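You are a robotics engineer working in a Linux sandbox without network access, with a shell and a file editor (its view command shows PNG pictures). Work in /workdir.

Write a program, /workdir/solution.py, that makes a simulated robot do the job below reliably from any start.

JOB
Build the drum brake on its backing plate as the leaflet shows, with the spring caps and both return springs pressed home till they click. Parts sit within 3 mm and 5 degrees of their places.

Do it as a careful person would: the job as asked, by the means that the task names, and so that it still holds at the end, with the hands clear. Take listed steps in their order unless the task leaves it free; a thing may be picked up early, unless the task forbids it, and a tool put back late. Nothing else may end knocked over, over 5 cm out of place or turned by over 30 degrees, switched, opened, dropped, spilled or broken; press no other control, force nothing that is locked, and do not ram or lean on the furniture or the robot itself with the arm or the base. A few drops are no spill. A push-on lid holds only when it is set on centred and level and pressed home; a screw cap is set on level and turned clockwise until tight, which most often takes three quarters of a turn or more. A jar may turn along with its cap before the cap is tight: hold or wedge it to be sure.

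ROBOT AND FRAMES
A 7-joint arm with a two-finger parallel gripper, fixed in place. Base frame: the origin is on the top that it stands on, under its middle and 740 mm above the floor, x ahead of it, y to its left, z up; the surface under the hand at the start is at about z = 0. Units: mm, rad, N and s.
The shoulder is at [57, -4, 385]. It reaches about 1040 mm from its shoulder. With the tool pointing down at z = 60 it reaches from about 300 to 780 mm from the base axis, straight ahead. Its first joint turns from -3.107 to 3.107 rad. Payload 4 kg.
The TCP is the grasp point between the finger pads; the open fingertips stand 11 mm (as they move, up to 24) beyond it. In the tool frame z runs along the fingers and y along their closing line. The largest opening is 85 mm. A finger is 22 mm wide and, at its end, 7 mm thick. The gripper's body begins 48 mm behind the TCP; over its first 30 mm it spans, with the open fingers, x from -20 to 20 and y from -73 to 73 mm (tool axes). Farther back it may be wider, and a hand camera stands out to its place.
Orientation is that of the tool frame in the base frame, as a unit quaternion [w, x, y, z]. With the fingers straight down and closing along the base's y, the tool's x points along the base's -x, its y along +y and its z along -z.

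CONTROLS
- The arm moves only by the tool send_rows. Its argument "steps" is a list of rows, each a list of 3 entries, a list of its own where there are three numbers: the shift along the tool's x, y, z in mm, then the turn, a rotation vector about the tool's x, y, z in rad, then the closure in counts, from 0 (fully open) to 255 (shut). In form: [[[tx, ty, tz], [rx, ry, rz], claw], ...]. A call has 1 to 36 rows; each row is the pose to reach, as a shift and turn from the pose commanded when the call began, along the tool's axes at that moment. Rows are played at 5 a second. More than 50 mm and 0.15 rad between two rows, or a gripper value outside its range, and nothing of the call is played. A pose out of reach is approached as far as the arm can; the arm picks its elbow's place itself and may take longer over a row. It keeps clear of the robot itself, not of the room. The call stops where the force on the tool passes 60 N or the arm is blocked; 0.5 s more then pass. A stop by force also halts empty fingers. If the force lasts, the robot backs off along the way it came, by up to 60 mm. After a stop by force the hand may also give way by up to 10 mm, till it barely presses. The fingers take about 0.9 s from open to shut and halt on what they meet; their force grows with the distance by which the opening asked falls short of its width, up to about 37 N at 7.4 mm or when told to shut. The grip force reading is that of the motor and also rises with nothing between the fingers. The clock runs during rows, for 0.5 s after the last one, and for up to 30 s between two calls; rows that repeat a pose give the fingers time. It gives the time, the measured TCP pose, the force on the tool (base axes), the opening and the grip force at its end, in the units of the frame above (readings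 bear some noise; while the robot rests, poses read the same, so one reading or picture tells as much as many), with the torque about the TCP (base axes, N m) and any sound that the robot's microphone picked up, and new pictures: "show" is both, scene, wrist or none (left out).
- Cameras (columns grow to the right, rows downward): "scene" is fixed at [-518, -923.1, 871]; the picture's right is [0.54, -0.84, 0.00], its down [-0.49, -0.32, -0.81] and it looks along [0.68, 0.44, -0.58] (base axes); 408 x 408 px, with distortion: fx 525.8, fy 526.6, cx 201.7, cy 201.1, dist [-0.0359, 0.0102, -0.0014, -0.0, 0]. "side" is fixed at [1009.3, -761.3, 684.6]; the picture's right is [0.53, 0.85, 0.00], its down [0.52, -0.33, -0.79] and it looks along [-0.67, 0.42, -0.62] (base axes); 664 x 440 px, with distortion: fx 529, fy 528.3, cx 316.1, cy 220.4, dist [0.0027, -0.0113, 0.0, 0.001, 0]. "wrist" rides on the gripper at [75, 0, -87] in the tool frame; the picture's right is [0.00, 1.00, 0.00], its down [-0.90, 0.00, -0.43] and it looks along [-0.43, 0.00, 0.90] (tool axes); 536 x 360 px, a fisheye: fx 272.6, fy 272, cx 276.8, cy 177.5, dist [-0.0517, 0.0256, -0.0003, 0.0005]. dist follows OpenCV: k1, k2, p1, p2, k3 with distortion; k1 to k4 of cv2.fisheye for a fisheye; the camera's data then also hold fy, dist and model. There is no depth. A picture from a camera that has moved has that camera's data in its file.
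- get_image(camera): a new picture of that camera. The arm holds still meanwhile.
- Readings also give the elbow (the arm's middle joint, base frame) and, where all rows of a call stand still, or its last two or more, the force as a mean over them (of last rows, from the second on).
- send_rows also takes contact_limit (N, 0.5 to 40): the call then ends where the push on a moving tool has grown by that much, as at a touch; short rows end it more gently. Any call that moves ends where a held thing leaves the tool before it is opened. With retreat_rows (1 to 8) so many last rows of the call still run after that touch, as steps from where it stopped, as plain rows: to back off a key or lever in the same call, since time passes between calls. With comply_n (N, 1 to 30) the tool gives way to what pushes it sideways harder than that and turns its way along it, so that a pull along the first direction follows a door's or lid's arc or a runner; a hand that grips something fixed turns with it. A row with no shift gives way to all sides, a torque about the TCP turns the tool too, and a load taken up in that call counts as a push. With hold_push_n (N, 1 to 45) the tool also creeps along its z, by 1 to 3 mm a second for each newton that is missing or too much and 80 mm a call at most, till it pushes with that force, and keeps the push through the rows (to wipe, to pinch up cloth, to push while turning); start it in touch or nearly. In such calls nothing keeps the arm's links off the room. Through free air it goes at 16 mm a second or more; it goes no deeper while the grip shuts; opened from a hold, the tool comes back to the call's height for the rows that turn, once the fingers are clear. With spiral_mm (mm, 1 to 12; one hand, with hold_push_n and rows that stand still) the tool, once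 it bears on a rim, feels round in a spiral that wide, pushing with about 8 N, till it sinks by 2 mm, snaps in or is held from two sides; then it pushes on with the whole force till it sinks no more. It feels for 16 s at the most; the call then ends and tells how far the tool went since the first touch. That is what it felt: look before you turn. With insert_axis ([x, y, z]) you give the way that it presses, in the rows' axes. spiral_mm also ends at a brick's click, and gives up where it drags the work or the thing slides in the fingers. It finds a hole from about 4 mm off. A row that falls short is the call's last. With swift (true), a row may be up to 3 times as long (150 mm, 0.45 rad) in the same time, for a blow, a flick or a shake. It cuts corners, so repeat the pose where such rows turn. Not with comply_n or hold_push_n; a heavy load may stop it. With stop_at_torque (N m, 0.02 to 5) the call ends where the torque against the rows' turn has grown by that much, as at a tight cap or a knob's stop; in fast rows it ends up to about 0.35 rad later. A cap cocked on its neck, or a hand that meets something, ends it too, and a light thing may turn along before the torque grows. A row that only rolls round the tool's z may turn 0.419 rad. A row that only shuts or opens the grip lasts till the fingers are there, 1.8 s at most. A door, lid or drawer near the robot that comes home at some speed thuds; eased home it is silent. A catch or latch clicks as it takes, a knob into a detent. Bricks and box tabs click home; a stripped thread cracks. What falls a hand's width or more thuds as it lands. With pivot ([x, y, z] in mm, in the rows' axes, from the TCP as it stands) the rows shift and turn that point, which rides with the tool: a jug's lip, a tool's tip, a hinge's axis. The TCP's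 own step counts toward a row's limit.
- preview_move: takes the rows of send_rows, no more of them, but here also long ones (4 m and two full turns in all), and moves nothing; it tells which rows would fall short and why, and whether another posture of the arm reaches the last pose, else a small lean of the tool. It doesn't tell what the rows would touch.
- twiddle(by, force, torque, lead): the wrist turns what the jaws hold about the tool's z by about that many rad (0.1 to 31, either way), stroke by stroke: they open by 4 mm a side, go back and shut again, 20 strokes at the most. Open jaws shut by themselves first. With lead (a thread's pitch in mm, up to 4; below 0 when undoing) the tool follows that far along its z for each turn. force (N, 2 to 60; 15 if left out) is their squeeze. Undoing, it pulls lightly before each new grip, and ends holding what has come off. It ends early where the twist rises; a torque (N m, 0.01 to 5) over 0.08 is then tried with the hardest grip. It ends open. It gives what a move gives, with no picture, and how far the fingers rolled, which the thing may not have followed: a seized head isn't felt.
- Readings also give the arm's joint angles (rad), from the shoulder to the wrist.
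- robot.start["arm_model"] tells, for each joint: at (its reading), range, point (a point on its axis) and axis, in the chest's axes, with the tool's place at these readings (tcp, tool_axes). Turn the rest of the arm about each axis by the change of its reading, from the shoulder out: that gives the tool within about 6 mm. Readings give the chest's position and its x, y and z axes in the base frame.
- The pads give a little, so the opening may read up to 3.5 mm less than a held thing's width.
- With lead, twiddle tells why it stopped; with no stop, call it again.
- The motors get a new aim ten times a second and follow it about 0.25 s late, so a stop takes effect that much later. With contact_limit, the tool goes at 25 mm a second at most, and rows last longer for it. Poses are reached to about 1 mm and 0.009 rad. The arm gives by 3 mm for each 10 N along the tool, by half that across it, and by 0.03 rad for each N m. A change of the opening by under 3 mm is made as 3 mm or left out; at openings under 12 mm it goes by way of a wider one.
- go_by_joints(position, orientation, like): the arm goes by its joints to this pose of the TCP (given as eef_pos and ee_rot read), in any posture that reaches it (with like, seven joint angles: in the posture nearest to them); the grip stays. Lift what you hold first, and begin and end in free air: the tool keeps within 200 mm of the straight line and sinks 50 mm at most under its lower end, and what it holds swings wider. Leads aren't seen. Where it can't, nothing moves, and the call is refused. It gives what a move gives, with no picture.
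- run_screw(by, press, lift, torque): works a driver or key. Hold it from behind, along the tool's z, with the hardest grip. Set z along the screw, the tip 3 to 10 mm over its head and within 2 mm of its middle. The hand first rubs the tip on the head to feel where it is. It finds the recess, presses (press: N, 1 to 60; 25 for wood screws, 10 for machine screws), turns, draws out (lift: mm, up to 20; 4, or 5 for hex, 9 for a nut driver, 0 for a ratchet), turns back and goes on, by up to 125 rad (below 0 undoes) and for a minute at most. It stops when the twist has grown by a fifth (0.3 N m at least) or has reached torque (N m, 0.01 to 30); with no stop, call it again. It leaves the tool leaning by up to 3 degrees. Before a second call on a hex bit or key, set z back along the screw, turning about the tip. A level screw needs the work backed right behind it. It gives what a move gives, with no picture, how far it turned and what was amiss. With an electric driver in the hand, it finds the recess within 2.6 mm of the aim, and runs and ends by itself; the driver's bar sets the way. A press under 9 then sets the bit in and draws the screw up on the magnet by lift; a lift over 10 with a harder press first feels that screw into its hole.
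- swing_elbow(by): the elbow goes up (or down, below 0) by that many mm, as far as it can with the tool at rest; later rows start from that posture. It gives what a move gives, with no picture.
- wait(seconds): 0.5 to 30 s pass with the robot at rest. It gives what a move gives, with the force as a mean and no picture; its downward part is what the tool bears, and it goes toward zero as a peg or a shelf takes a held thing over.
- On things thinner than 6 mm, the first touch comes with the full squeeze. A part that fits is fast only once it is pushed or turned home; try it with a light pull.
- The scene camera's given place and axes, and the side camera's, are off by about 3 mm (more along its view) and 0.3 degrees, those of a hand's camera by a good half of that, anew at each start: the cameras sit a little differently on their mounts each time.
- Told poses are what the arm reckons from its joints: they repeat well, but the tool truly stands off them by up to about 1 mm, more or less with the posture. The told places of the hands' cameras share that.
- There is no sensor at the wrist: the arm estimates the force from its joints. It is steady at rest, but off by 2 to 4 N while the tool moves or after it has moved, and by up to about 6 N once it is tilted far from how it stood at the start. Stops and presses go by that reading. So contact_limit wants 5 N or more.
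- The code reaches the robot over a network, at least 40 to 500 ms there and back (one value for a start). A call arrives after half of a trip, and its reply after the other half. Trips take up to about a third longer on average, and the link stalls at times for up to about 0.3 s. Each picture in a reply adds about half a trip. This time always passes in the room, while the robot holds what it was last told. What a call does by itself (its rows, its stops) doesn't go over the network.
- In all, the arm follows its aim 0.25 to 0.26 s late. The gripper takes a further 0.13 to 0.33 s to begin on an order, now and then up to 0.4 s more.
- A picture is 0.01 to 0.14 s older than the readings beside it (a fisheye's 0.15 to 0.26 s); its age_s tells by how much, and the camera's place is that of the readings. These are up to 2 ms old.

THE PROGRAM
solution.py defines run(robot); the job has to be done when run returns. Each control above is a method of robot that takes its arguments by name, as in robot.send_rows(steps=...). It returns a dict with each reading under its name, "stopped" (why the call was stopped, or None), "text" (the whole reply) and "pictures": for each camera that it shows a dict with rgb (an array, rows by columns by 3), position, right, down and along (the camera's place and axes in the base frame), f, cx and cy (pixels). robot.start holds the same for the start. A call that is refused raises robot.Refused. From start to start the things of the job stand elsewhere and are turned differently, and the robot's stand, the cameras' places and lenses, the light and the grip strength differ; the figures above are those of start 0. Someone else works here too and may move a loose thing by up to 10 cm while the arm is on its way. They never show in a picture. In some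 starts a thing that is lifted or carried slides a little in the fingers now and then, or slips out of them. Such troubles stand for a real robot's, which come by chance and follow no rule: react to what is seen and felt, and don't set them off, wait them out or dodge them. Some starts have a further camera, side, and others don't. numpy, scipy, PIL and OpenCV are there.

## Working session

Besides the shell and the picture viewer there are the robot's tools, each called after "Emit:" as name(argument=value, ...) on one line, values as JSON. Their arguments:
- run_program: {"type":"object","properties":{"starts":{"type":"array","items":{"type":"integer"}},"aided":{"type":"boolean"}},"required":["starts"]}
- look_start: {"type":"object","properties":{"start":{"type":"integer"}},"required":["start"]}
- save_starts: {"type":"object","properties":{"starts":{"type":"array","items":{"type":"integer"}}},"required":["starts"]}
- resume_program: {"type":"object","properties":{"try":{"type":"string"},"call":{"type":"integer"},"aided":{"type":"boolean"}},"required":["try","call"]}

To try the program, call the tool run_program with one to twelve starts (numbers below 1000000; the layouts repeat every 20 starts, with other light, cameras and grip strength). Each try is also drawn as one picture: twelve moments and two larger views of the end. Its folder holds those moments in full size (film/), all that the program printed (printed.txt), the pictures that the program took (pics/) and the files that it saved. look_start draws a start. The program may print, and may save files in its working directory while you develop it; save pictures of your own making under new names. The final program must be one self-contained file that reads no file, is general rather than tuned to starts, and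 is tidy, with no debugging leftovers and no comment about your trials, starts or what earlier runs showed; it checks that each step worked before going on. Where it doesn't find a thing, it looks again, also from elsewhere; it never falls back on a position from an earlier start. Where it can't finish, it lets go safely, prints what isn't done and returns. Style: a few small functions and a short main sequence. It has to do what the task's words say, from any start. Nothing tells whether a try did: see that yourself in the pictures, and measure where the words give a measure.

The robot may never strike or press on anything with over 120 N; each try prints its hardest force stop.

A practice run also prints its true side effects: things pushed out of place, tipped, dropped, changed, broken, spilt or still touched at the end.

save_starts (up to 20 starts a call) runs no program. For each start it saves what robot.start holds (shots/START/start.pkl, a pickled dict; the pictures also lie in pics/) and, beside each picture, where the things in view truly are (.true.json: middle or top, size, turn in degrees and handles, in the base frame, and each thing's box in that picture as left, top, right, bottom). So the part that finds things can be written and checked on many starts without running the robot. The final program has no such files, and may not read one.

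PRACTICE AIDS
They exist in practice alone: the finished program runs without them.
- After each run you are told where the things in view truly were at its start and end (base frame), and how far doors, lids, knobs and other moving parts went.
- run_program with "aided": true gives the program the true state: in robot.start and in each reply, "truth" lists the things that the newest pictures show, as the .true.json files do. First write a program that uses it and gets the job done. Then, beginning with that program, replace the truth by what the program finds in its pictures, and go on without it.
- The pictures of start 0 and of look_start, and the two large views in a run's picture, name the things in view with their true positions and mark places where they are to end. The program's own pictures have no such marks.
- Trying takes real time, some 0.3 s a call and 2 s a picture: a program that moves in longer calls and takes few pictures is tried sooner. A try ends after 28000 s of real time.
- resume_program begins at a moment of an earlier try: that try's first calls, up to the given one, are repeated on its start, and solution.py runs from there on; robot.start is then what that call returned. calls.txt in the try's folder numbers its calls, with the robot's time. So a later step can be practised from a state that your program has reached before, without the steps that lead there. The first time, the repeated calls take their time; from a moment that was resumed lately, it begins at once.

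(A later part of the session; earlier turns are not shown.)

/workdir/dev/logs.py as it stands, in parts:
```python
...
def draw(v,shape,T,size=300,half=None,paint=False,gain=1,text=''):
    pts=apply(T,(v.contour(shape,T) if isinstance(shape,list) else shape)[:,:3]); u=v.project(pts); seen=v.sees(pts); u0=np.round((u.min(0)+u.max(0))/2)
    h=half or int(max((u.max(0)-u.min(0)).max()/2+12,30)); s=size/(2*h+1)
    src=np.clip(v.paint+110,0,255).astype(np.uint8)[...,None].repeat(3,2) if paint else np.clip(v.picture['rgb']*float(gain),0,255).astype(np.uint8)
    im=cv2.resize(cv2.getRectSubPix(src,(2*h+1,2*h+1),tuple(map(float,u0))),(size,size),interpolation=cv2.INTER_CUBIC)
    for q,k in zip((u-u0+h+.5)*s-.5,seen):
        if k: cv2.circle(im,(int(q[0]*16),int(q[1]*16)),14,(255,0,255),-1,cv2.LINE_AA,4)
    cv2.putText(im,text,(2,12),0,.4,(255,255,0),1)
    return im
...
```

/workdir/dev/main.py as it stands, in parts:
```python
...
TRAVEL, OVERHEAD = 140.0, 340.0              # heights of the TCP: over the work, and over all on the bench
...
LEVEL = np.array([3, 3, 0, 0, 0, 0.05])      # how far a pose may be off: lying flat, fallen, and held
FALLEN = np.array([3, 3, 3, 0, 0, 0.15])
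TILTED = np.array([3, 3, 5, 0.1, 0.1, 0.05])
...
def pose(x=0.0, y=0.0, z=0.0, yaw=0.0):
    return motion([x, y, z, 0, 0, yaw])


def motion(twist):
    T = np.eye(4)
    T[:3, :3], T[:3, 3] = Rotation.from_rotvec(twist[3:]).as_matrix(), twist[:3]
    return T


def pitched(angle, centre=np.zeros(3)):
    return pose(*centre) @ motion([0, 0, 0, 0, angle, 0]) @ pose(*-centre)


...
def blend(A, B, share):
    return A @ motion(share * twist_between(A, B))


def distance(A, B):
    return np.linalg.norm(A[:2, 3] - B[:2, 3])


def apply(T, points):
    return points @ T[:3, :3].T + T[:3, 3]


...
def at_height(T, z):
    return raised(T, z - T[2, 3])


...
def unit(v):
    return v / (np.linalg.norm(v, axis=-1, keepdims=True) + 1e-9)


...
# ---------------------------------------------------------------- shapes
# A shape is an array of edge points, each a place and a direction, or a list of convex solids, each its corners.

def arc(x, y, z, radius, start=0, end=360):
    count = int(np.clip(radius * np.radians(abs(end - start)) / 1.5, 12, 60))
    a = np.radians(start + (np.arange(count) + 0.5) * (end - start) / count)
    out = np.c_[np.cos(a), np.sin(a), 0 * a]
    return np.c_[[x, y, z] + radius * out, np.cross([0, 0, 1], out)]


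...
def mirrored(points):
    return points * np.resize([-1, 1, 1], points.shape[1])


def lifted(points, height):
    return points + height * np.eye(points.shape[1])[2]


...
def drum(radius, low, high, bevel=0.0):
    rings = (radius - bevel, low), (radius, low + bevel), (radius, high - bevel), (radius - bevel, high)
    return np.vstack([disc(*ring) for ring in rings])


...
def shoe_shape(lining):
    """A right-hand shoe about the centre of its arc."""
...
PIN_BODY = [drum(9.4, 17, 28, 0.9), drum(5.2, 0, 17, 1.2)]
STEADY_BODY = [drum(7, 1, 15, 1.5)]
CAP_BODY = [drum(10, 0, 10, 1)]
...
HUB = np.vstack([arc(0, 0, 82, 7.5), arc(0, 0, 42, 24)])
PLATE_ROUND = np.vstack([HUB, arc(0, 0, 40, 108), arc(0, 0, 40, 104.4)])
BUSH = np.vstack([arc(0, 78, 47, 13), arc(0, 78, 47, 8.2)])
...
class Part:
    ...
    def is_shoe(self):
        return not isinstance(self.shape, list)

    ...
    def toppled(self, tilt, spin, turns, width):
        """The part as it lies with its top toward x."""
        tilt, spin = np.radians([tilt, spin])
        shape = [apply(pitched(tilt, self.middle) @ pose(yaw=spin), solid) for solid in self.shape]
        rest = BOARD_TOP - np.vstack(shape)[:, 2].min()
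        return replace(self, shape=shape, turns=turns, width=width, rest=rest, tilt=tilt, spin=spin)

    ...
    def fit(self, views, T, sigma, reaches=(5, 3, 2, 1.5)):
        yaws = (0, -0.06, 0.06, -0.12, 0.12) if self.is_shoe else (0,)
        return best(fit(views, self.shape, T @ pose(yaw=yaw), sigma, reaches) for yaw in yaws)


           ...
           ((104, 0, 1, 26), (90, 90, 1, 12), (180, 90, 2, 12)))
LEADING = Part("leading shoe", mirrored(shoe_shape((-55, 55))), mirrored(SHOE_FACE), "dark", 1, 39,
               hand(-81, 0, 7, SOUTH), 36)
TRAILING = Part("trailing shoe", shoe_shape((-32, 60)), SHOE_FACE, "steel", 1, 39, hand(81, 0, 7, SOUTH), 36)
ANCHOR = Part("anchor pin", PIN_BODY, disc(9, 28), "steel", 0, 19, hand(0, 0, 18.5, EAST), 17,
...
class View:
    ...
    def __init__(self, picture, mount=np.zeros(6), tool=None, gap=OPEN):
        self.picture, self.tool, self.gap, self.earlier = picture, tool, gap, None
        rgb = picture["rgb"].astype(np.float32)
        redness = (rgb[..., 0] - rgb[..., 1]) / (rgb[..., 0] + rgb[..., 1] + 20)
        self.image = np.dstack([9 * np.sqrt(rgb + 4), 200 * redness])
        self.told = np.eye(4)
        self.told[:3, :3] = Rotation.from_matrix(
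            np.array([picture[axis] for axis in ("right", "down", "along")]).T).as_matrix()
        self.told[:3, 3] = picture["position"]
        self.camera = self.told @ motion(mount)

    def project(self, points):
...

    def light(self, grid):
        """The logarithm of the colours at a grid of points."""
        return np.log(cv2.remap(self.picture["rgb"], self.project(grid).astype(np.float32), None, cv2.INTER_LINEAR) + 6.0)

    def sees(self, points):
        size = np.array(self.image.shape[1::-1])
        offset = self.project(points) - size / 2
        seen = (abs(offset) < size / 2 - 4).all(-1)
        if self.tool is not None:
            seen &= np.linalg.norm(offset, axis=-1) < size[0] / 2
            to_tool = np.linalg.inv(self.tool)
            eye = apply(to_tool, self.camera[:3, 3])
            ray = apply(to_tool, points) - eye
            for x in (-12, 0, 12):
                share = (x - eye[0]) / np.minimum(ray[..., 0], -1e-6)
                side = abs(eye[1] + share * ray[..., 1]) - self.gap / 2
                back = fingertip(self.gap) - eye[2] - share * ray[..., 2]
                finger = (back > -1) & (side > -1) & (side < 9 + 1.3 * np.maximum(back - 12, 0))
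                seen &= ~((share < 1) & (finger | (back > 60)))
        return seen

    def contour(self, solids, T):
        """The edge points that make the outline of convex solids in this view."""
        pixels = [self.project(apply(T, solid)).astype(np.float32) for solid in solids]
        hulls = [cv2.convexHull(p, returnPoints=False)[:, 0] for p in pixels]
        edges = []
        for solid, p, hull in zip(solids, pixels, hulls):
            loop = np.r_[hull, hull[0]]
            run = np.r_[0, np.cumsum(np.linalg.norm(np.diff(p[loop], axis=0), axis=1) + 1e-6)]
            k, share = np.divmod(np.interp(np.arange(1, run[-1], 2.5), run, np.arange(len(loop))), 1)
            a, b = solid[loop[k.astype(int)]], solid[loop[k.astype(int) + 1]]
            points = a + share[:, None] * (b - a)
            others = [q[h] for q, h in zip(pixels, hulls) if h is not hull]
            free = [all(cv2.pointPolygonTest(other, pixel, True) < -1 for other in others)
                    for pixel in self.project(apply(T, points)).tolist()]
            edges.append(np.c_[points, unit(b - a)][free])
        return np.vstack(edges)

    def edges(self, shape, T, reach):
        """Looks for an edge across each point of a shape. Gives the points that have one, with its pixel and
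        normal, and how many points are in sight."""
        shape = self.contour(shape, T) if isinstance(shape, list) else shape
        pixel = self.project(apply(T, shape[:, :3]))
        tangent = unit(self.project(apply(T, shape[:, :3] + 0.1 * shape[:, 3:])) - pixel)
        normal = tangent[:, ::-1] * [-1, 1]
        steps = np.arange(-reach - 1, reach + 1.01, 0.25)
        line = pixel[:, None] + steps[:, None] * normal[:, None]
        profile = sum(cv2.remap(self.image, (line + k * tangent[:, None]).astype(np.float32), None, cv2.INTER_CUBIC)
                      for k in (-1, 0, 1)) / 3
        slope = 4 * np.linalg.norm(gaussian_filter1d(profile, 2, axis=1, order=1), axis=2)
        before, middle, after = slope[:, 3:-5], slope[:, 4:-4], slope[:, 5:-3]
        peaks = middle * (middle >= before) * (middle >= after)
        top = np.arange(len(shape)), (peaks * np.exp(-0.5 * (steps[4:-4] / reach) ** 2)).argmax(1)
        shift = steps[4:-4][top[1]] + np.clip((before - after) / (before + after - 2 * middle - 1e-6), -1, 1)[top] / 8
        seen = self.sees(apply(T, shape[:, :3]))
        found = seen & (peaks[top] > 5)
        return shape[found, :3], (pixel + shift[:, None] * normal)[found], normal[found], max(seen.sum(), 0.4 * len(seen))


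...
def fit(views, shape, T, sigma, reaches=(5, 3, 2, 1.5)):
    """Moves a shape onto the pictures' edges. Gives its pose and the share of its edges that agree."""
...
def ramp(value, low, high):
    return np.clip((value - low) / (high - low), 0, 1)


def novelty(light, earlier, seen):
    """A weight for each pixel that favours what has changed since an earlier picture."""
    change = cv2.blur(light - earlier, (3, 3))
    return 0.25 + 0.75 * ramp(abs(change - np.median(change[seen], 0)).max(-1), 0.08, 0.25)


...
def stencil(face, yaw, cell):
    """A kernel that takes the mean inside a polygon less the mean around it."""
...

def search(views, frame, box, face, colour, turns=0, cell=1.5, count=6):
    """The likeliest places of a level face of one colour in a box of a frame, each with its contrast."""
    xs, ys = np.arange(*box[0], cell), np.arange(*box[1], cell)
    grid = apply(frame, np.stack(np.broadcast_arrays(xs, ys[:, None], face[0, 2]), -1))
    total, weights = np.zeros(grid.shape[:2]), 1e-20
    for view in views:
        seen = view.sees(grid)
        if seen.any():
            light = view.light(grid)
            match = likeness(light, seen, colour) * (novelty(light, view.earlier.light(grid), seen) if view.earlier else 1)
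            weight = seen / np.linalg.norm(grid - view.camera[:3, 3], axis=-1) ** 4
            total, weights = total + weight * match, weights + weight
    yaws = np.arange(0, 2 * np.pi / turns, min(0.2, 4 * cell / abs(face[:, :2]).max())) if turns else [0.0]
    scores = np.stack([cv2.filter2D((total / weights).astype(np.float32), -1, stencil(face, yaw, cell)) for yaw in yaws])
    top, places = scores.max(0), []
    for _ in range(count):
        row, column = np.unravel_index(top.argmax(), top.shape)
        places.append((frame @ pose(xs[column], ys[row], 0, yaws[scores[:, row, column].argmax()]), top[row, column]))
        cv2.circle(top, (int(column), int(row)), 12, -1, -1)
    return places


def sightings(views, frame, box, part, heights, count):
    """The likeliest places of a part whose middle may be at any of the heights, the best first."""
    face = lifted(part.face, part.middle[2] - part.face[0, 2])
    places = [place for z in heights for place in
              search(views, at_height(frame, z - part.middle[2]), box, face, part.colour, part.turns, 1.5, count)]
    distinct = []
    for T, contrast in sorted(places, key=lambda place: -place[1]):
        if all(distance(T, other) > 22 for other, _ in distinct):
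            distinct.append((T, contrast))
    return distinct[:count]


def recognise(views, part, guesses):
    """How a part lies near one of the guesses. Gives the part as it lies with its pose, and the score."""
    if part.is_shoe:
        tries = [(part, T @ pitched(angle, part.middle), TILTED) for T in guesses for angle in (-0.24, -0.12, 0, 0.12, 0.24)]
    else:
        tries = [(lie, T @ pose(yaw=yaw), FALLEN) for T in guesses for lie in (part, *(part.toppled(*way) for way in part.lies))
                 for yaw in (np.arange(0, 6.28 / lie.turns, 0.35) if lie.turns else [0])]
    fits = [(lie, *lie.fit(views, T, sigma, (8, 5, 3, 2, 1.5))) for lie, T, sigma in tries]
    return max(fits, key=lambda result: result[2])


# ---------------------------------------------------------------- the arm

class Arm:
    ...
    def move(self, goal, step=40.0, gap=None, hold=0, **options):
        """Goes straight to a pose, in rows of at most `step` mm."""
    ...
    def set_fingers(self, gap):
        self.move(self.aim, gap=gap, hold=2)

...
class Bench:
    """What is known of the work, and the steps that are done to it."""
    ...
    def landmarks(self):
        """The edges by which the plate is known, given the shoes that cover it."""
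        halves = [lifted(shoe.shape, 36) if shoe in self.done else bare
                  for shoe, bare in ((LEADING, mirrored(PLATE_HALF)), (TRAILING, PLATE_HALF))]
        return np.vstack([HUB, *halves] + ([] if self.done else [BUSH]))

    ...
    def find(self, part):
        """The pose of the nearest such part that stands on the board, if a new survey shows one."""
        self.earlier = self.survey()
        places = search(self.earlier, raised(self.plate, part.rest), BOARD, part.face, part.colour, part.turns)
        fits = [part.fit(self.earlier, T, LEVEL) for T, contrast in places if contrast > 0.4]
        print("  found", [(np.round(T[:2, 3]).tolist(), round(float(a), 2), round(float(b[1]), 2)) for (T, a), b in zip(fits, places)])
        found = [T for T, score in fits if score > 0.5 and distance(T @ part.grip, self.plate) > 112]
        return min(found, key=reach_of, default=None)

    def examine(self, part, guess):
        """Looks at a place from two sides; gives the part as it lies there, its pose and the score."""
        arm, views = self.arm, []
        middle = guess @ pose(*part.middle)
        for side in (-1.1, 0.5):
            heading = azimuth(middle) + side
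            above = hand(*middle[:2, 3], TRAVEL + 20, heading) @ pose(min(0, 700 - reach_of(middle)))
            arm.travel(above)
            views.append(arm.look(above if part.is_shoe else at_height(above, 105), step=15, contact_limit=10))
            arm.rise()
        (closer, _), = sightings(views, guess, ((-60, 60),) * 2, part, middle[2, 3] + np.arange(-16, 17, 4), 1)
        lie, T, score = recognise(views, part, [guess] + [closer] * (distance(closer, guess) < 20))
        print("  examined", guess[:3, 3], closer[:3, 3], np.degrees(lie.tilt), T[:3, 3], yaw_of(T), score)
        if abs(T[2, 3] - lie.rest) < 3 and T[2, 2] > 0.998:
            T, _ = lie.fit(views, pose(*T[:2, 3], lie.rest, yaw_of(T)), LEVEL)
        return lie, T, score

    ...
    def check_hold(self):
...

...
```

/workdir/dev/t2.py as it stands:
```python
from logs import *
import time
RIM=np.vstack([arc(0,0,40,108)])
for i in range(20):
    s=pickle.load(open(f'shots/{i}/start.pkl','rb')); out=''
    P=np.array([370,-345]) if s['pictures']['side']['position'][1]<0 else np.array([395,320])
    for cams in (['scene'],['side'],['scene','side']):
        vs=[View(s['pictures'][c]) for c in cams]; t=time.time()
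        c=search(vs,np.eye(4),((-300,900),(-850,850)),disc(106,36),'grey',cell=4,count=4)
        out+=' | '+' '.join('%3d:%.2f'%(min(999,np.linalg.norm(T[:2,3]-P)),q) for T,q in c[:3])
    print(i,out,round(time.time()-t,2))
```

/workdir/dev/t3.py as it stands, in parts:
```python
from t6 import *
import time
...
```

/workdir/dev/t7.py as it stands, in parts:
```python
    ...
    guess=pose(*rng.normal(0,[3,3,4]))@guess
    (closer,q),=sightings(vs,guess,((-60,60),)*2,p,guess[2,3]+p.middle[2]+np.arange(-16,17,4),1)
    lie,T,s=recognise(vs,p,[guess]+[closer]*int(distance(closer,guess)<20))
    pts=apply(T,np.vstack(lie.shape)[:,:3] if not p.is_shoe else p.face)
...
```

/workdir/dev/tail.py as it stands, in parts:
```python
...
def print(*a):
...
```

```bash
cd /workdir/dev; cat > ed.py <<'E'
s=open('/workdir/dev/main.py').read()
def rep(a,b,n=1):
    global s
    assert s.count(a)>=1,a
    s=s.replace(a,b) if n==0 else s.replace(a,b,n)
def between(a,b,new):
    global s
    i=s.index(a); j=s.index(b,i) if b else len(s); s=s[:i]+new+s[j:]
def done(): open('/workdir/dev/main.py','w').write(s)
E
python - <<'E'
from ed import *
rep('''        self.told = np.eye(4)
''','''        light = np.log(rgb[::3, ::3] + 6)
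        warmth = light[..., 0] - light[..., 2]
        low, high = np.percentile(warmth, [88, 97])
        self.light = np.log(rgb + 6) - np.median(light[(warmth >= low) & (warmth <= high)], 0)
        self.told = np.eye(4)
''')
between("    def light(self, grid):","    def sees(",'''    def colours(self, grid):
        """The colours at a grid of points, as logarithms and relative to the wood in the picture."""
        return cv2.remap(self.light, self.project(grid).astype(np.float32), None, cv2.INTER_LINEAR)

''')
between("def novelty(","    grey = ",'''def novelty(colours, earlier):
    """A weight for each pixel that favours what has changed since an earlier picture."""
    return 0.25 + 0.75 * ramp(abs(cv2.blur(colours - earlier, (3, 3))).max(-1), 0.08, 0.25)


def likeness(colours, colour):
    """How much each pixel is of a colour."""
    r, g, b = np.moveaxis(colours, -1, 0)
''')
between("def search(","def sightings(",'''def search(views, frame, box, face, colour, turns=0, cell=1.5, count=6):
    """The likeliest places of a level face of one colour in a box of a frame, each with its contrast."""
    yaws = np.arange(0, 2 * np.pi / turns, min(0.2, 4 * cell / abs(face[:, :2]).max())) if turns else [0.0]
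    kernels = [stencil(face, yaw, cell) for yaw in yaws]
    margin = len(kernels[0]) // 2
    xs, ys = (np.arange(low - margin * cell, high + margin * cell, cell) for low, high in box)
    grid = apply(frame, np.stack(np.broadcast_arrays(xs, ys[:, None], face[0, 2]), -1))
    total, weights = 0, 1e-20
    for view in views:
        colours = view.colours(grid)
        match = likeness(colours, colour) * (novelty(colours, view.earlier.colours(grid)) if view.earlier else 1)
        weight = view.sees(grid) / np.linalg.norm(grid - view.camera[:3, 3], axis=-1) ** 4
        total, weights = total + weight * match, weights + weight
    scores = np.stack([cv2.filter2D((total / weights).astype(np.float32), -1, kernel) for kernel in kernels])
    top, places = scores.max(0)[margin:-margin, margin:-margin].copy(), []
    for _ in range(count):
        row, column = np.unravel_index(top.argmax(), top.shape)
        yaw = yaws[scores[:, row + margin, column + margin].argmax()]
        places.append((frame @ pose(xs[column + margin], ys[row + margin], 0, yaw), top[row, column]))
        cv2.circle(top, (int(column), int(row)), 12, -1, -1)
    return places


''')
between("def recognise(","# ---------------------------------------------------------------- the arm",'''def recognise(views, part, guesses):
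    """How a part lies near one of the guesses. Gives the part as it lies, its pose and the score."""
    starts = [(part, pitched(angle, part.middle)) for angle in (-0.24, -0.12, 0, 0.12, 0.24) if part.is_shoe or not angle]
    for lie in (part.toppled(*way) for way in part.lies):
        starts += [(lie, pose(yaw=yaw) @ pose(x)) for yaw in np.arange(0, 6.28, 0.39) for x in (0, 6)]
    sigma = TILTED if part.is_shoe else FALLEN
    fits = [(lie, *lie.fit(views, T @ start, sigma, (8, 4))) for T in guesses for lie, start in starts]
    fits = sorted(fits, key=lambda result: (result[0] is not part, -result[2]))[:10]
    return max(((lie, *lie.fit(views, T, sigma)) for lie, T, _ in fits), key=lambda result: result[2])


''')
rep('''sightings(views, guess, ((-60, 60),) * 2, part''','''sightings(views, guess, ((-12, 12),) * 2, part''')
rep("[guess] + [closer] * (distance(closer, guess) < 20)","(guess, closer)")
done()
E
sed -i 's/((-60,60),)\*2/((-12,12),)*2/; s/\[guess\]+\[closer\]\*int(distance(closer,guess)<20)/(guess,closer)/' t7.py
(python t3.py '009* 010*' > t3.out; cd ..; python dev/t2.py > dev/t2.out) & python t7.py; wait; cat t3.out t2.out
```

```text
2:26 brake cam 104 -> 104 closer [-8.62  5.6   2.56] 0.77 fit [-2.71  2.61 -1.12] 0.73 8.7
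2:67 anchor pin 77 -> 77 closer [ -5.69   1.39 -14.55] 0.51 fit [1.85 0.11 1.63] 0.66 5.2
2:82 anchor pin 180 -> 180 closer [ 0.91 -0.16  1.19] 0.66 fit [ 0.48 -0.33  0.3 ] 0.83 5.3
2:98 steady spring 0 -> 0 closer [ 0.7  -0.37  4.17] 0.94 fit [-0.11 -0.53  0.81] 0.98 2.3
2:114 steady spring 180 -> 0 closer [ 0.52 -0.66  3.02] 0.97 fit [ 0.   -0.11  0.97] 0.74 2.4
2:143 leading shoe 2 -> 8 closer [6.15 1.28 0.23] 0.65 fit [ 2.34  2.98 -3.16] 0.69 11.8
8:62 anchor pin 80 -> 77 closer [-0.27  0.13 -0.51] 0.38 fit [ 2.33 -0.2  -1.57] 0.47 5.5
8:77 anchor pin 0 -> 0 closer [-0.4   1.    9.41] 0.84 fit [ 0.05 -0.01 -0.01] 0.8 5.3
8:107 steady spring 90 -> 90 closer [-0.29 -1.22  1.03] 0.94 fit [-0.42 -2.07 -1.04] 0.86 2.2
8:122 spring cap 0 -> 0 closer [0.23 0.13 0.88] 0.96 fit [ 0.04 -0.4  -0.29] 0.89 2.4
8:137 spring cap 0 -> 0 closer [-0.03 -0.63 -0.64] 0.95 fit [-0.36 -1.05 -0.74] 0.88 2.4
8:152 return spring 169 -> 179 closer [  0.12  -0.86 -10.58] 0.85 fit [-0.12  0.09 -1.32] 0.76 25.6
8:167 return spring 79 -> 79 closer [-3.46 -3.39 -0.86] 0.89 fit [4.06 3.98 1.72] 0.98 23.5
8:188 trailing shoe 17 -> 16 closer [ 8.34 -3.45 11.56] 0.69 fit [-10.08 -14.82   7.57] 0.96 12.8
8:201 leading shoe 12 -> 13 closer [ 1.61 -0.89 -1.44] 0.77 fit [ 3.62  2.42 -1.3 ] 0.89 12.0
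10:26 brake cam 90 -> 90 closer [ 2.06  2.87 -0.16] 0.64 fit [ 12.46   1.52 -12.94] 0.45 9.8
10:68 anchor pin 77 -> 77 closer [-0.6  -0.55  9.43] 0.6 fit [ 0.62  2.01 -1.8 ] 0.64 5.0
10:83 anchor pin 0 -> 0 closer [ 0.88 -0.01 10.63] 0.8 fit [ 0.18 -0.45  1.22] 0.91 5.2
10:98 steady spring 0 -> 0 closer [ 0.63 -0.31  1.72] 0.95 fit [ 0.06 -0.09  0.13] 0.95 2.3
10:113 steady spring 0 -> 0 closer [ 0.59 -0.55  1.35] 0.97 fit [-0.49  0.15 -0.4 ] 0.74 2.7
10:128 spring cap 0 -> 0 closer [-2.81 -0.51 -9.04] 0.65 fit [-0.27 -0.11 -0.64] 0.91 2.5
10:143 spring cap 0 -> 0 closer [-1.49 -0.51 -5.03] 0.7 fit [-0.31 -0.28 -0.55] 0.88 2.5
10:158 return spring 79 -> 79 closer [-5.75  2.46 -1.47] 0.86 fit [ 2.95 -1.26  1.42] 0.98 25.9
10:174 return spring 79 -> 79 closer [ 3.89 -4.34  6.73] 0.72 fit [-0.86  0.4   1.22] 0.75 24.1
10:198 leading shoe 10 -> 13 closer [ 4.35 -5.73  4.79] 0.34 fit [ 4.57 -1.03 -2.13] 0.73 12.4
15:26 brake cam 0 -> 0 closer [ 0.54  1.02 15.74] 0.82 fit [-0.39 -0.15  0.52] 0.77 8.7
15:67 anchor pin 0 -> 0 closer [ 0.15  0.01 12.75] 0.85 fit [-0.23  0.48 -0.54] 0.82 5.5
15:82 anchor pin 77 -> 77 closer [-1.9   1.87  7.64] 0.6 fit [-1.21  2.41  1.59] 0.77 5.3
15:98 steady spring 90 -> 90 closer [-0.83  0.39  2.32] 0.96 fit [-1.07  0.29  1.57] 0.83 2.3
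15:114 steady spring 90 -> 90 closer [14.38  3.74 -1.24] 0.0 fit [-1.71 -1.46  9.24] 0.27 2.3
15:129 spring cap 0 -> 0 closer [-0.86  1.72 -1.73] 0.92 fit [-0.94  0.77 -1.5 ] 0.89 2.6
15:144 spring cap 0 -> 0 closer [-0.71  0.75  0.13] 0.94 fit [ 0.08 -0.27 -0.21] 0.92 2.4
15:159 return spring 79 -> 79 closer [-5.52  4.24 -1.36] 0.86 fit [ 4.27 -2.2   1.06] 0.99 22.3
15:175 return spring 175 -> 179 closer [ 0.3   0.01 -8.04] 0.82 fit [ 0.15 -0.04  0.04] 0.93 20.9
15:196 trailing shoe 14 -> 14 closer [-2.76 -7.75  8.99] 0.71 fit [-10.82   5.69   6.31] 0.96 11.2
15:209 leading shoe 7 -> 11 closer [  3.52 -10.28  -0.02] 0.45 fit [ 3.31 -2.07  0.72] 0.78 9.7
9 |79*77 56*47|55*77 20*22|77*90 40*31|80*60 53*63|93*60  0*43|87*79 17*38|81*80 56*56 19.7
13|76*75 56*48|59*75 21*23|64*84 38*22|78*48 53*57|93*54  0*23|83*75 20*32|78*77 54*51 18.9
14|86*89 58*49|52*75 20*29|76*92 41*29|86*65 56*63|93*48  2*54|84*66 30*38|80*80 58*63 18.3
15|86*84 57*54|49*78 19*26|79*92 37*29|85*62 53*48|93*51  0*30|84*75 26*38|83*79 54*59 19.7
16|83*86 57*46|68*72 23*30|77*86 39*28|78*67 55*62|91*57  5*22|86*70 19*30|79*81 54*56 19.8
17|77*92 55*56|46*79 23*19|77*87 35*26|79*64 55*55|87*48  0*50|87*75 17*38|83*78 53*60 19.8
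18|82*81 60*47|35*75 20*27|74*84 34*30|88*65 57*48|92*54  0*34|78*84 18*38|80*82 57*56 19.6
19|85*88 57*43|37*65 18*19|72*70 41*23|84*56 56*45|88*33  7*18|80*63 11*47|53*78 54*48 20.2
20|82*86 57*55|51*70 21*27|75*84 34*28|83*45 55*56|90*51  0*32|81*68  9*47|79*76 52*53 19.6
21|80*75 56*45|46*71 19*23|75*77 36*25|74*58 50*37|89*54  0*25|79*54 11*45|80*76 53*58 20.1
22|83*87 60*48|48*79 25*18|74*84 40*25|86*61 56*39|89*51  1*31|83*80 16*40|82*77 55*58 20.8
23|81*71 59*46|46*73 20*24|72*74 37*27|86*52 58*45|92*42  1*37|87*68 16*34|79*77 54*53 20.0
24|88*84 59*60|53*81 20*28|76*90 39*30|87*64 59*59|90*63  3*47|85*73 17*43|79*76 55*63 20.1
25|86*75 62*51|40*67 22*21|69*73 44*22|89*65 58*40| 0* 0 92*57|82*68 14*40|76*76 53*60 19.2
34|87*73 61*47|42*68 20*24|72*78 34*23|92*44 57*46|85*33  0*34|79*70 11*31|79*77 55*51 18.1
0  |  12:0.87 449:0.47 274:0.47 |   3:0.90 445:0.52 357:0.44 |   3:0.88 357:0.42  45:0.41 0.22
1  |   3:0.71 443:0.54 380:0.47 |   3:0.93  44:0.42 353:0.41 |   3:0.80  45:0.41  49:0.39 0.2
2  |   2:0.91 354:0.55  50:0.42 |   3:0.87  44:0.43 497:0.42 |   3:0.89  45:0.43  48:0.41 0.18
3  |  15:0.61 412:0.56 380:0.51 |   5:0.95  53:0.42  50:0.41 |   2:0.74 999:0.41 401:0.38 0.19
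4  | 413:0.55 354:0.52  33:0.44 |   6:0.92  41:0.44 380:0.41 |   3:0.62 502:0.40  44:0.33 0.19
5  |  19:0.47 551:0.40 588:0.40 |   2:0.71 321:0.46 443:0.39 |   2:0.55 588:0.37 446:0.36 0.23
6  |  16:0.70 481:0.47  34:0.43 |   6:0.92  41:0.43  50:0.41 |   7:0.72  45:0.37  42:0.34 0.23
7  |  18:0.68 450:0.40  31:0.40 |   5:0.83 386:0.40  53:0.38 |   2:0.68  49:0.33  46:0.32 0.15
8  |   2:0.76  47:0.43 536:0.40 |   3:0.92  44:0.42 301:0.40 |   3:0.87  45:0.42  48:0.39 0.19
9  |  12:0.89 314:0.59 391:0.48 |   2:0.91 318:0.46 450:0.46 |   3:0.85 318:0.43  45:0.41 0.15
10  |  11:0.94 487:0.47  39:0.42 |   3:0.91 462:0.54  44:0.41 |   7:0.90  41:0.42  43:0.39 0.18
11  | 463:0.40 603:0.38 386:0.37 |   6:0.92 322:0.44  41:0.43 |   6:0.75 775:0.44 394:0.41 0.17
12  |  12:0.82 325:0.56 395:0.55 |   2:0.92  49:0.42 361:0.41 |   3:0.84  45:0.41  45:0.40 0.13
13  |   9:0.66  39:0.48 456:0.38 |   6:0.90  44:0.43 356:0.40 |   6:0.82  44:0.40  53:0.39 0.18
14  |  23:0.55 491:0.49 209:0.39 |   2:0.91 375:0.41  50:0.40 |   2:0.79 374:0.38  50:0.37 0.21
15  |   3:0.85 331:0.45 413:0.44 |   3:0.94  47:0.45 335:0.43 |   3:0.89  45:0.43  45:0.40 0.18
16  |  13:0.83  61:0.39 518:0.38 |   3:0.83  47:0.41 526:0.39 |   5:0.80  53:0.42 487:0.38 0.18
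17  |   6:0.83 337:0.56 388:0.41 |   3:0.92 447:0.53 331:0.49 |   2:0.87 328:0.45 439:0.44 0.18
18  |   3:0.90 369:0.57  44:0.41 |   3:0.74 432:0.42 341:0.40 |   3:0.86  44:0.40  47:0.37 0.22
19  |  10:0.75 457:0.47 360:0.47 |   6:0.90  41:0.45 350:0.42 |   3:0.78  46:0.39 599:0.38 0.15
```

View /workdir/pics/a0.png

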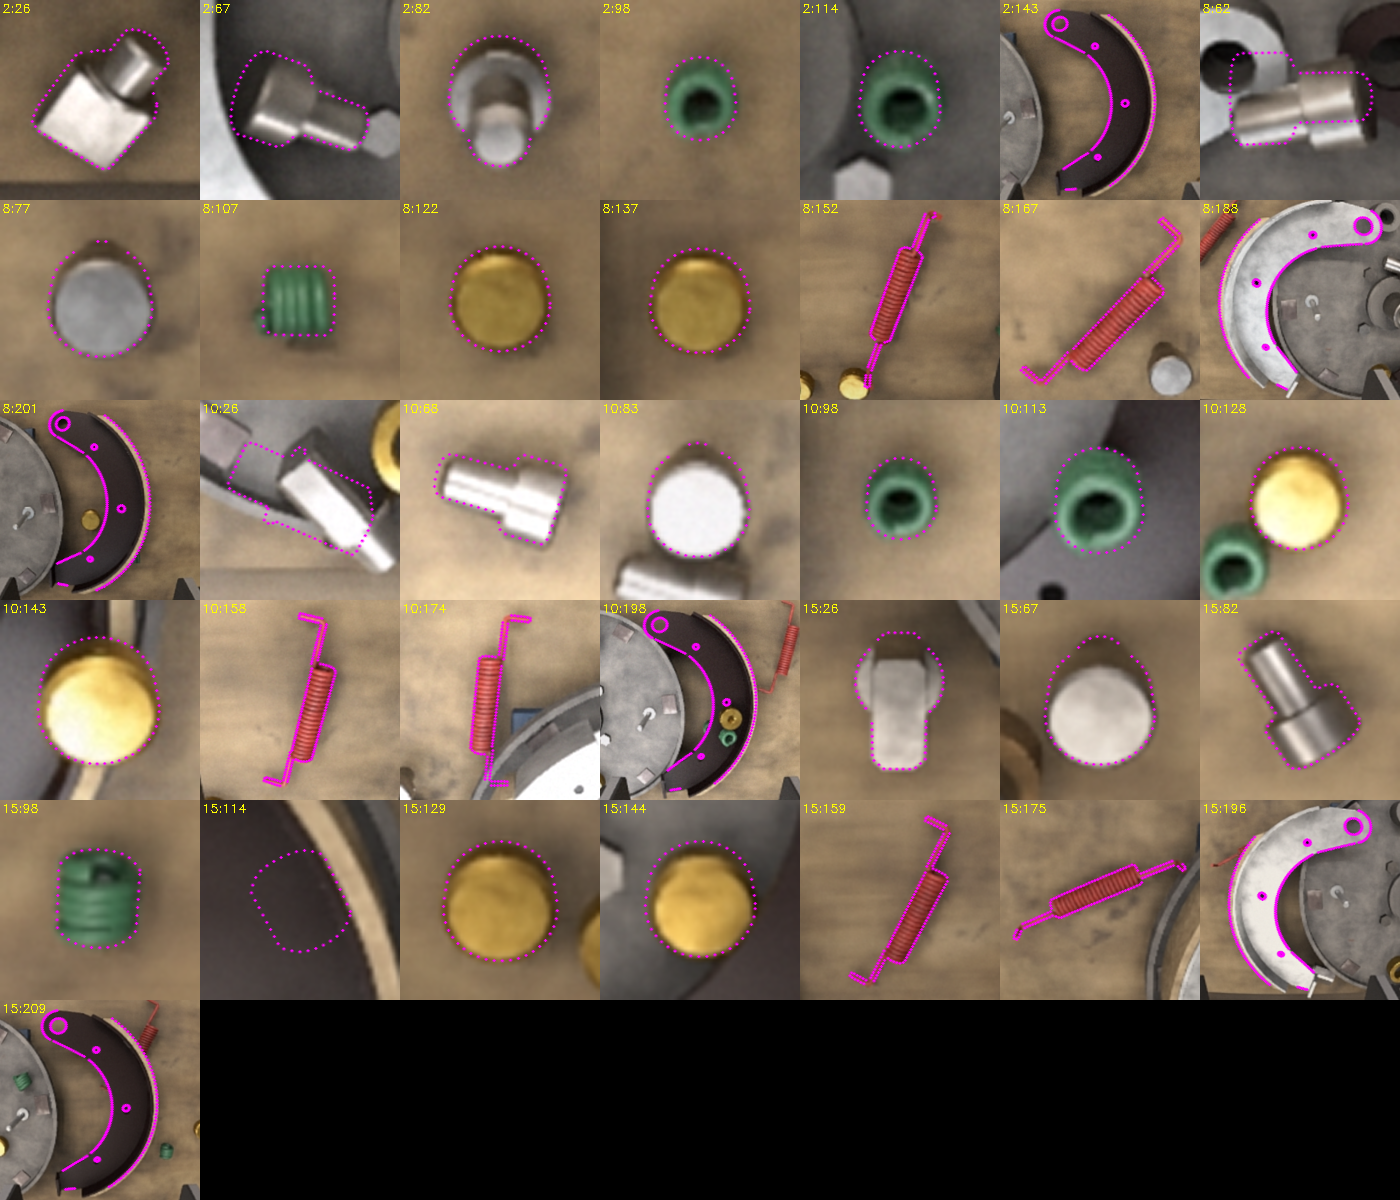

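```bash
cd /workdir/dev; python - <<'E'
from ed import *
rep("STEADY_BODY = [drum(7, 1, 15, 1.5)]","STEADY_BODY = [drum(7, 1, 15, 1.5), arc(0, 0, 13.5, 3.6, 0, 720)]")
rep("# A shape is an array of edge points, each a place and a direction, or a list of convex solids, each its corners.",
    "# A shape is a list of edges (rows of a place and a direction) and of convex solids (rows of corners).")
between("    def contour(self","    def edges(self",'''    def contour(self, shape, T):
        """A shape's edge points in this view: its own edges, and the outline of its solids."""
        solids, edges = ([item for item in shape if item.shape[1] == size] for size in (3, 6))
        pixels = [self.project(apply(T, solid)).astype(np.float32) for solid in solids]
        hulls = [cv2.convexHull(p, returnPoints=False)[:, 0] for p in pixels]
        for solid, p, hull in zip(solids, pixels, hulls):
            loop = np.r_[hull, hull[0]]
            run = np.r_[0, np.cumsum(np.linalg.norm(np.diff(p[loop], axis=0), axis=1) + 1e-6)]
            k, share = np.divmod(np.interp(np.arange(1, run[-1], 2.5), run, np.arange(len(loop))), 1)
            a, b = solid[loop[k.astype(int)]], solid[loop[k.astype(int) + 1]]
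            points = a + share[:, None] * (b - a)
            others = [q[h] for q, h in zip(pixels, hulls) if h is not hull]
            free = [all(cv2.pointPolygonTest(other, pixel, True) < -1 for other in others)
                    for pixel in self.project(apply(T, points)).tolist()]
            edges.append(np.c_[points, unit(b - a)][free])
        return np.vstack(edges)

''')
rep("shape = self.contour(shape, T) if isinstance(shape, list) else shape","shape = self.contour(shape, T)")
rep("count = int(np.clip(radius * np.radians(abs(end - start)) / 1.5, 12, 60))","count = int(np.clip(radius * np.radians(abs(end - start)) / 1.5, 12, 60))")
rep("arc(0, 0, 13.5, 3.6, 0, 720)]","arc(0, 0, 13.5, 3.6), arc(0, 0, 13.5, 3.6, 12, 372)]")
rep("return not isinstance(self.shape, list)","return self.shape[0].shape[1] == 6")
rep("for solid in self.shape]","for solid in self.shape if solid.shape[1] == 3]")
rep('mirrored(shoe_shape((-55, 55))),','[mirrored(shoe_shape((-55, 55)))],'); rep('shoe_shape((-32, 60)),','[shoe_shape((-32, 60))],')
rep("lifted(shoe.shape, 36)","lifted(shoe.shape[0], 36)")
rep("return np.vstack([HUB, *halves] + ([] if self.done else [BUSH]))","return [HUB, *halves] + ([] if self.done else [BUSH])")
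rep("PLATE_ROUND = np.vstack([HUB, arc(0, 0, 40, 108), arc(0, 0, 40, 104.4)])","PLATE_ROUND = [HUB, arc(0, 0, 40, 108), arc(0, 0, 40, 104.4)]")
between("        fits = [part.fit(self.earlier","    def examine(",'''        fits = [(*part.fit(self.earlier, T, LEVEL), contrast) for T, contrast in places
                if contrast > 0.25 and distance(T @ part.grip, self.plate) > 112]
        print("  found", [(np.round(T[:2, 3]).tolist(), round(float(a), 2), round(float(b), 2)) for T, a, b in fits])
        least = max([0.2] + [0.62 * score * contrast for _, score, contrast in fits])
        return min((T for T, score, contrast in fits if score * contrast > least), key=reach_of, default=None)

''')
done()
E
cat > x2.py <<'E'

DROPS = range(11)
_carry, _install = Bench.carry, Bench.install
def install(self, part, spot):
    self.to_drop = len(self.done) in DROPS
    self.rng = np.random.default_rng(int(self.arm.robot.start['pictures']['wrist']['rgb'].mean() * 1e4) + len(self.done))
    self.part = part
    _install(self, part, spot)
def carry(self, goal):
    if self.to_drop:
        self.to_drop = False; arm, rng = self.arm, self.rng
        share = rng.uniform(0.05, SHARE); a = rng.uniform(0, 6.28); tilt = 0.05 if self.part.is_shoe else rng.uniform(0.2, 0.55)
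        level = blend(arm.aim, at_height(goal, TRAVEL), share)
        arm.move(level @ motion([0, 0, 0, tilt * np.cos(a), tilt * np.sin(a), 0]))
        arm.set_fingers(self.span + 14); arm.move(level, gap=0, hold=4)
        print('DROP', self.part.name, share)
        self.check_hold()
    _carry(self, goal)
Bench.install, Bench.carry = install, carry
SHARE = 0.5
E
sed -i 's/(v.contour(shape,T) if isinstance(shape,list) else shape)/v.contour(shape if isinstance(shape,list) else [shape],T)/' logs.py
python t7.py | grep steady; cd ..; cat dev/main.py dev/tail.py dev/x2.py > solution.py; python -c "import solution"
```

```text
Traceback (most recent call last):
  File "/workdir/dev/t7.py", line 12, in <module>
    pts=apply(T,np.vstack(lie.shape)[:,:3] if not p.is_shoe else p.face)
                ~~~~~~~~~^^^^^^^^^^^
ValueError: all the input array dimensions except for the concatenation axis must match exactly, but along dimension 1, the array at index 0 has size 3 and the array at index 1 has size 6
```

Emit:
run_program(starts=[26,27], aided=true)

```text
start 26: the program ran to its end; ended at 1144 s after 310 calls; force stops 0; side effects: none; picture: runs/012_start26/film.png
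truly, at the start (base frame, mm): brake cam middle [675.0, -260.0, 30.0], turned 0.0 degrees; leading brakeshoe middle [179.0, -352.0, 27.0], turned 0.0 degrees; anchor pin middle [650.0, -320.0, 26.0], turned 0.0 degrees; steady spring middle [90.0, -260.0, 20.0], turned 0.0 degrees; trailing brakeshoe middle [560.0, -353.0, 27.0], turned 0.0 degrees; anchor pin middle [702.0, -320.0, 26.0], turned 0.0 degrees; steady spring middle [38.0, -260.0, 20.0], turned 0.0 degrees; spring cap middle [90.0, -317.0, 17.0], turned 0.0 degrees; return spring middle [65.0, -422.0, 25.0], turned 90.0 degrees; spring cap middle [38.0, -317.0, 17.0], turned 0.0 degrees; return spring middle [675.0, -422.0, 25.0], turned 90.0 degrees; backing plate middle [370.0, -345.0, 47.0], turned 0.0 degrees; brake board middle [370.0, -355.0, 12.0], turned 0.0 degrees; brake leaflet middle [409.0, -92.0, 133.0], turned 2.0 degrees
truly, at the end (base frame, mm): brake cam middle [40.0, -360.0, 22.0], turned -157.0 degrees; leading brakeshoe middle [179.0, -353.0, 27.0], turned 0.0 degrees; anchor pin middle [650.0, -320.0, 26.0], turned 0.0 degrees; steady spring middle [90.0, -260.0, 20.0], turned 0.0 degrees; trailing brakeshoe middle [560.0, -353.0, 27.0], turned 0.0 degrees; anchor pin middle [702.0, -320.0, 26.0], turned 0.0 degrees; steady spring middle [38.0, -260.0, 20.0], turned 0.0 degrees; spring cap middle [90.0, -317.0, 17.0], turned 0.0 degrees; return spring middle [65.0, -422.0, 25.0], turned 89.0 degrees; spring cap middle [38.0, -317.0, 17.0], turned 0.0 degrees; return spring middle [675.0, -422.0, 25.0], turned 90.0 degrees; backing plate middle [370.0, -345.0, 47.0], turned 0.0 degrees; brake board middle [370.0, -355.0, 12.0], turned 0.0 degrees; brake leaflet middle [409.0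, -92.0, 133.0], turned 2.0 degrees

start 27: the program ran to its end; ended at 942 s after 244 calls; force stops 0; side effects: none; picture: runs/012_start27/film.png
truly, at the start (base frame, mm): brake cam middle [675.0, -260.0, 30.0], turned 0.0 degrees; leading brakeshoe middle [179.0, -352.0, 27.0], turned 0.0 degrees; anchor pin middle [650.0, -320.0, 26.0], turned 0.0 degrees; steady spring middle [90.0, -260.0, 20.0], turned 0.0 degrees; trailing brakeshoe middle [560.0, -353.0, 27.0], turned 0.0 degrees; anchor pin middle [702.0, -320.0, 26.0], turned 0.0 degrees; steady spring middle [38.0, -260.0, 20.0], turned 0.0 degrees; spring cap middle [90.0, -317.0, 17.0], turned 0.0 degrees; return spring middle [65.0, -422.0, 25.0], turned 90.0 degrees; spring cap middle [38.0, -317.0, 17.0], turned 0.0 degrees; return spring middle [675.0, -422.0, 25.0], turned 90.0 degrees; backing plate middle [370.0, -345.0, 47.0], turned 0.0 degrees; brake board middle [370.0, -355.0, 12.0], turned 0.0 degrees
truly, at the end (base frame, mm): brake cam middle [37.0, -364.0, 25.0], turned -70.0 degrees; leading brakeshoe middle [179.0, -352.0, 27.0], turned 0.0 degrees; anchor pin middle [650.0, -320.0, 26.0], turned 0.0 degrees; steady spring middle [90.0, -260.0, 20.0], turned 0.0 degrees; trailing brakeshoe middle [560.0, -353.0, 27.0], turned 0.0 degrees; anchor pin middle [702.0, -320.0, 26.0], turned 0.0 degrees; steady spring middle [38.0, -260.0, 20.0], turned 0.0 degrees; spring cap middle [90.0, -317.0, 17.0], turned 0.0 degrees; return spring middle [65.0, -422.0, 25.0], turned 90.0 degrees; spring cap middle [38.0, -317.0, 17.0], turned 0.0 degrees; return spring middle [675.0, -422.0, 25.0], turned 90.0 degrees; backing plate middle [370.0, -345.0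, 47.0], turned 0.0 degrees; brake board middle [370.0, -355.0, 12.0], turned 0.0 degrees; brake leaflet middle [351.0, -57.0, 133.0], turned -9.0 degrees
```

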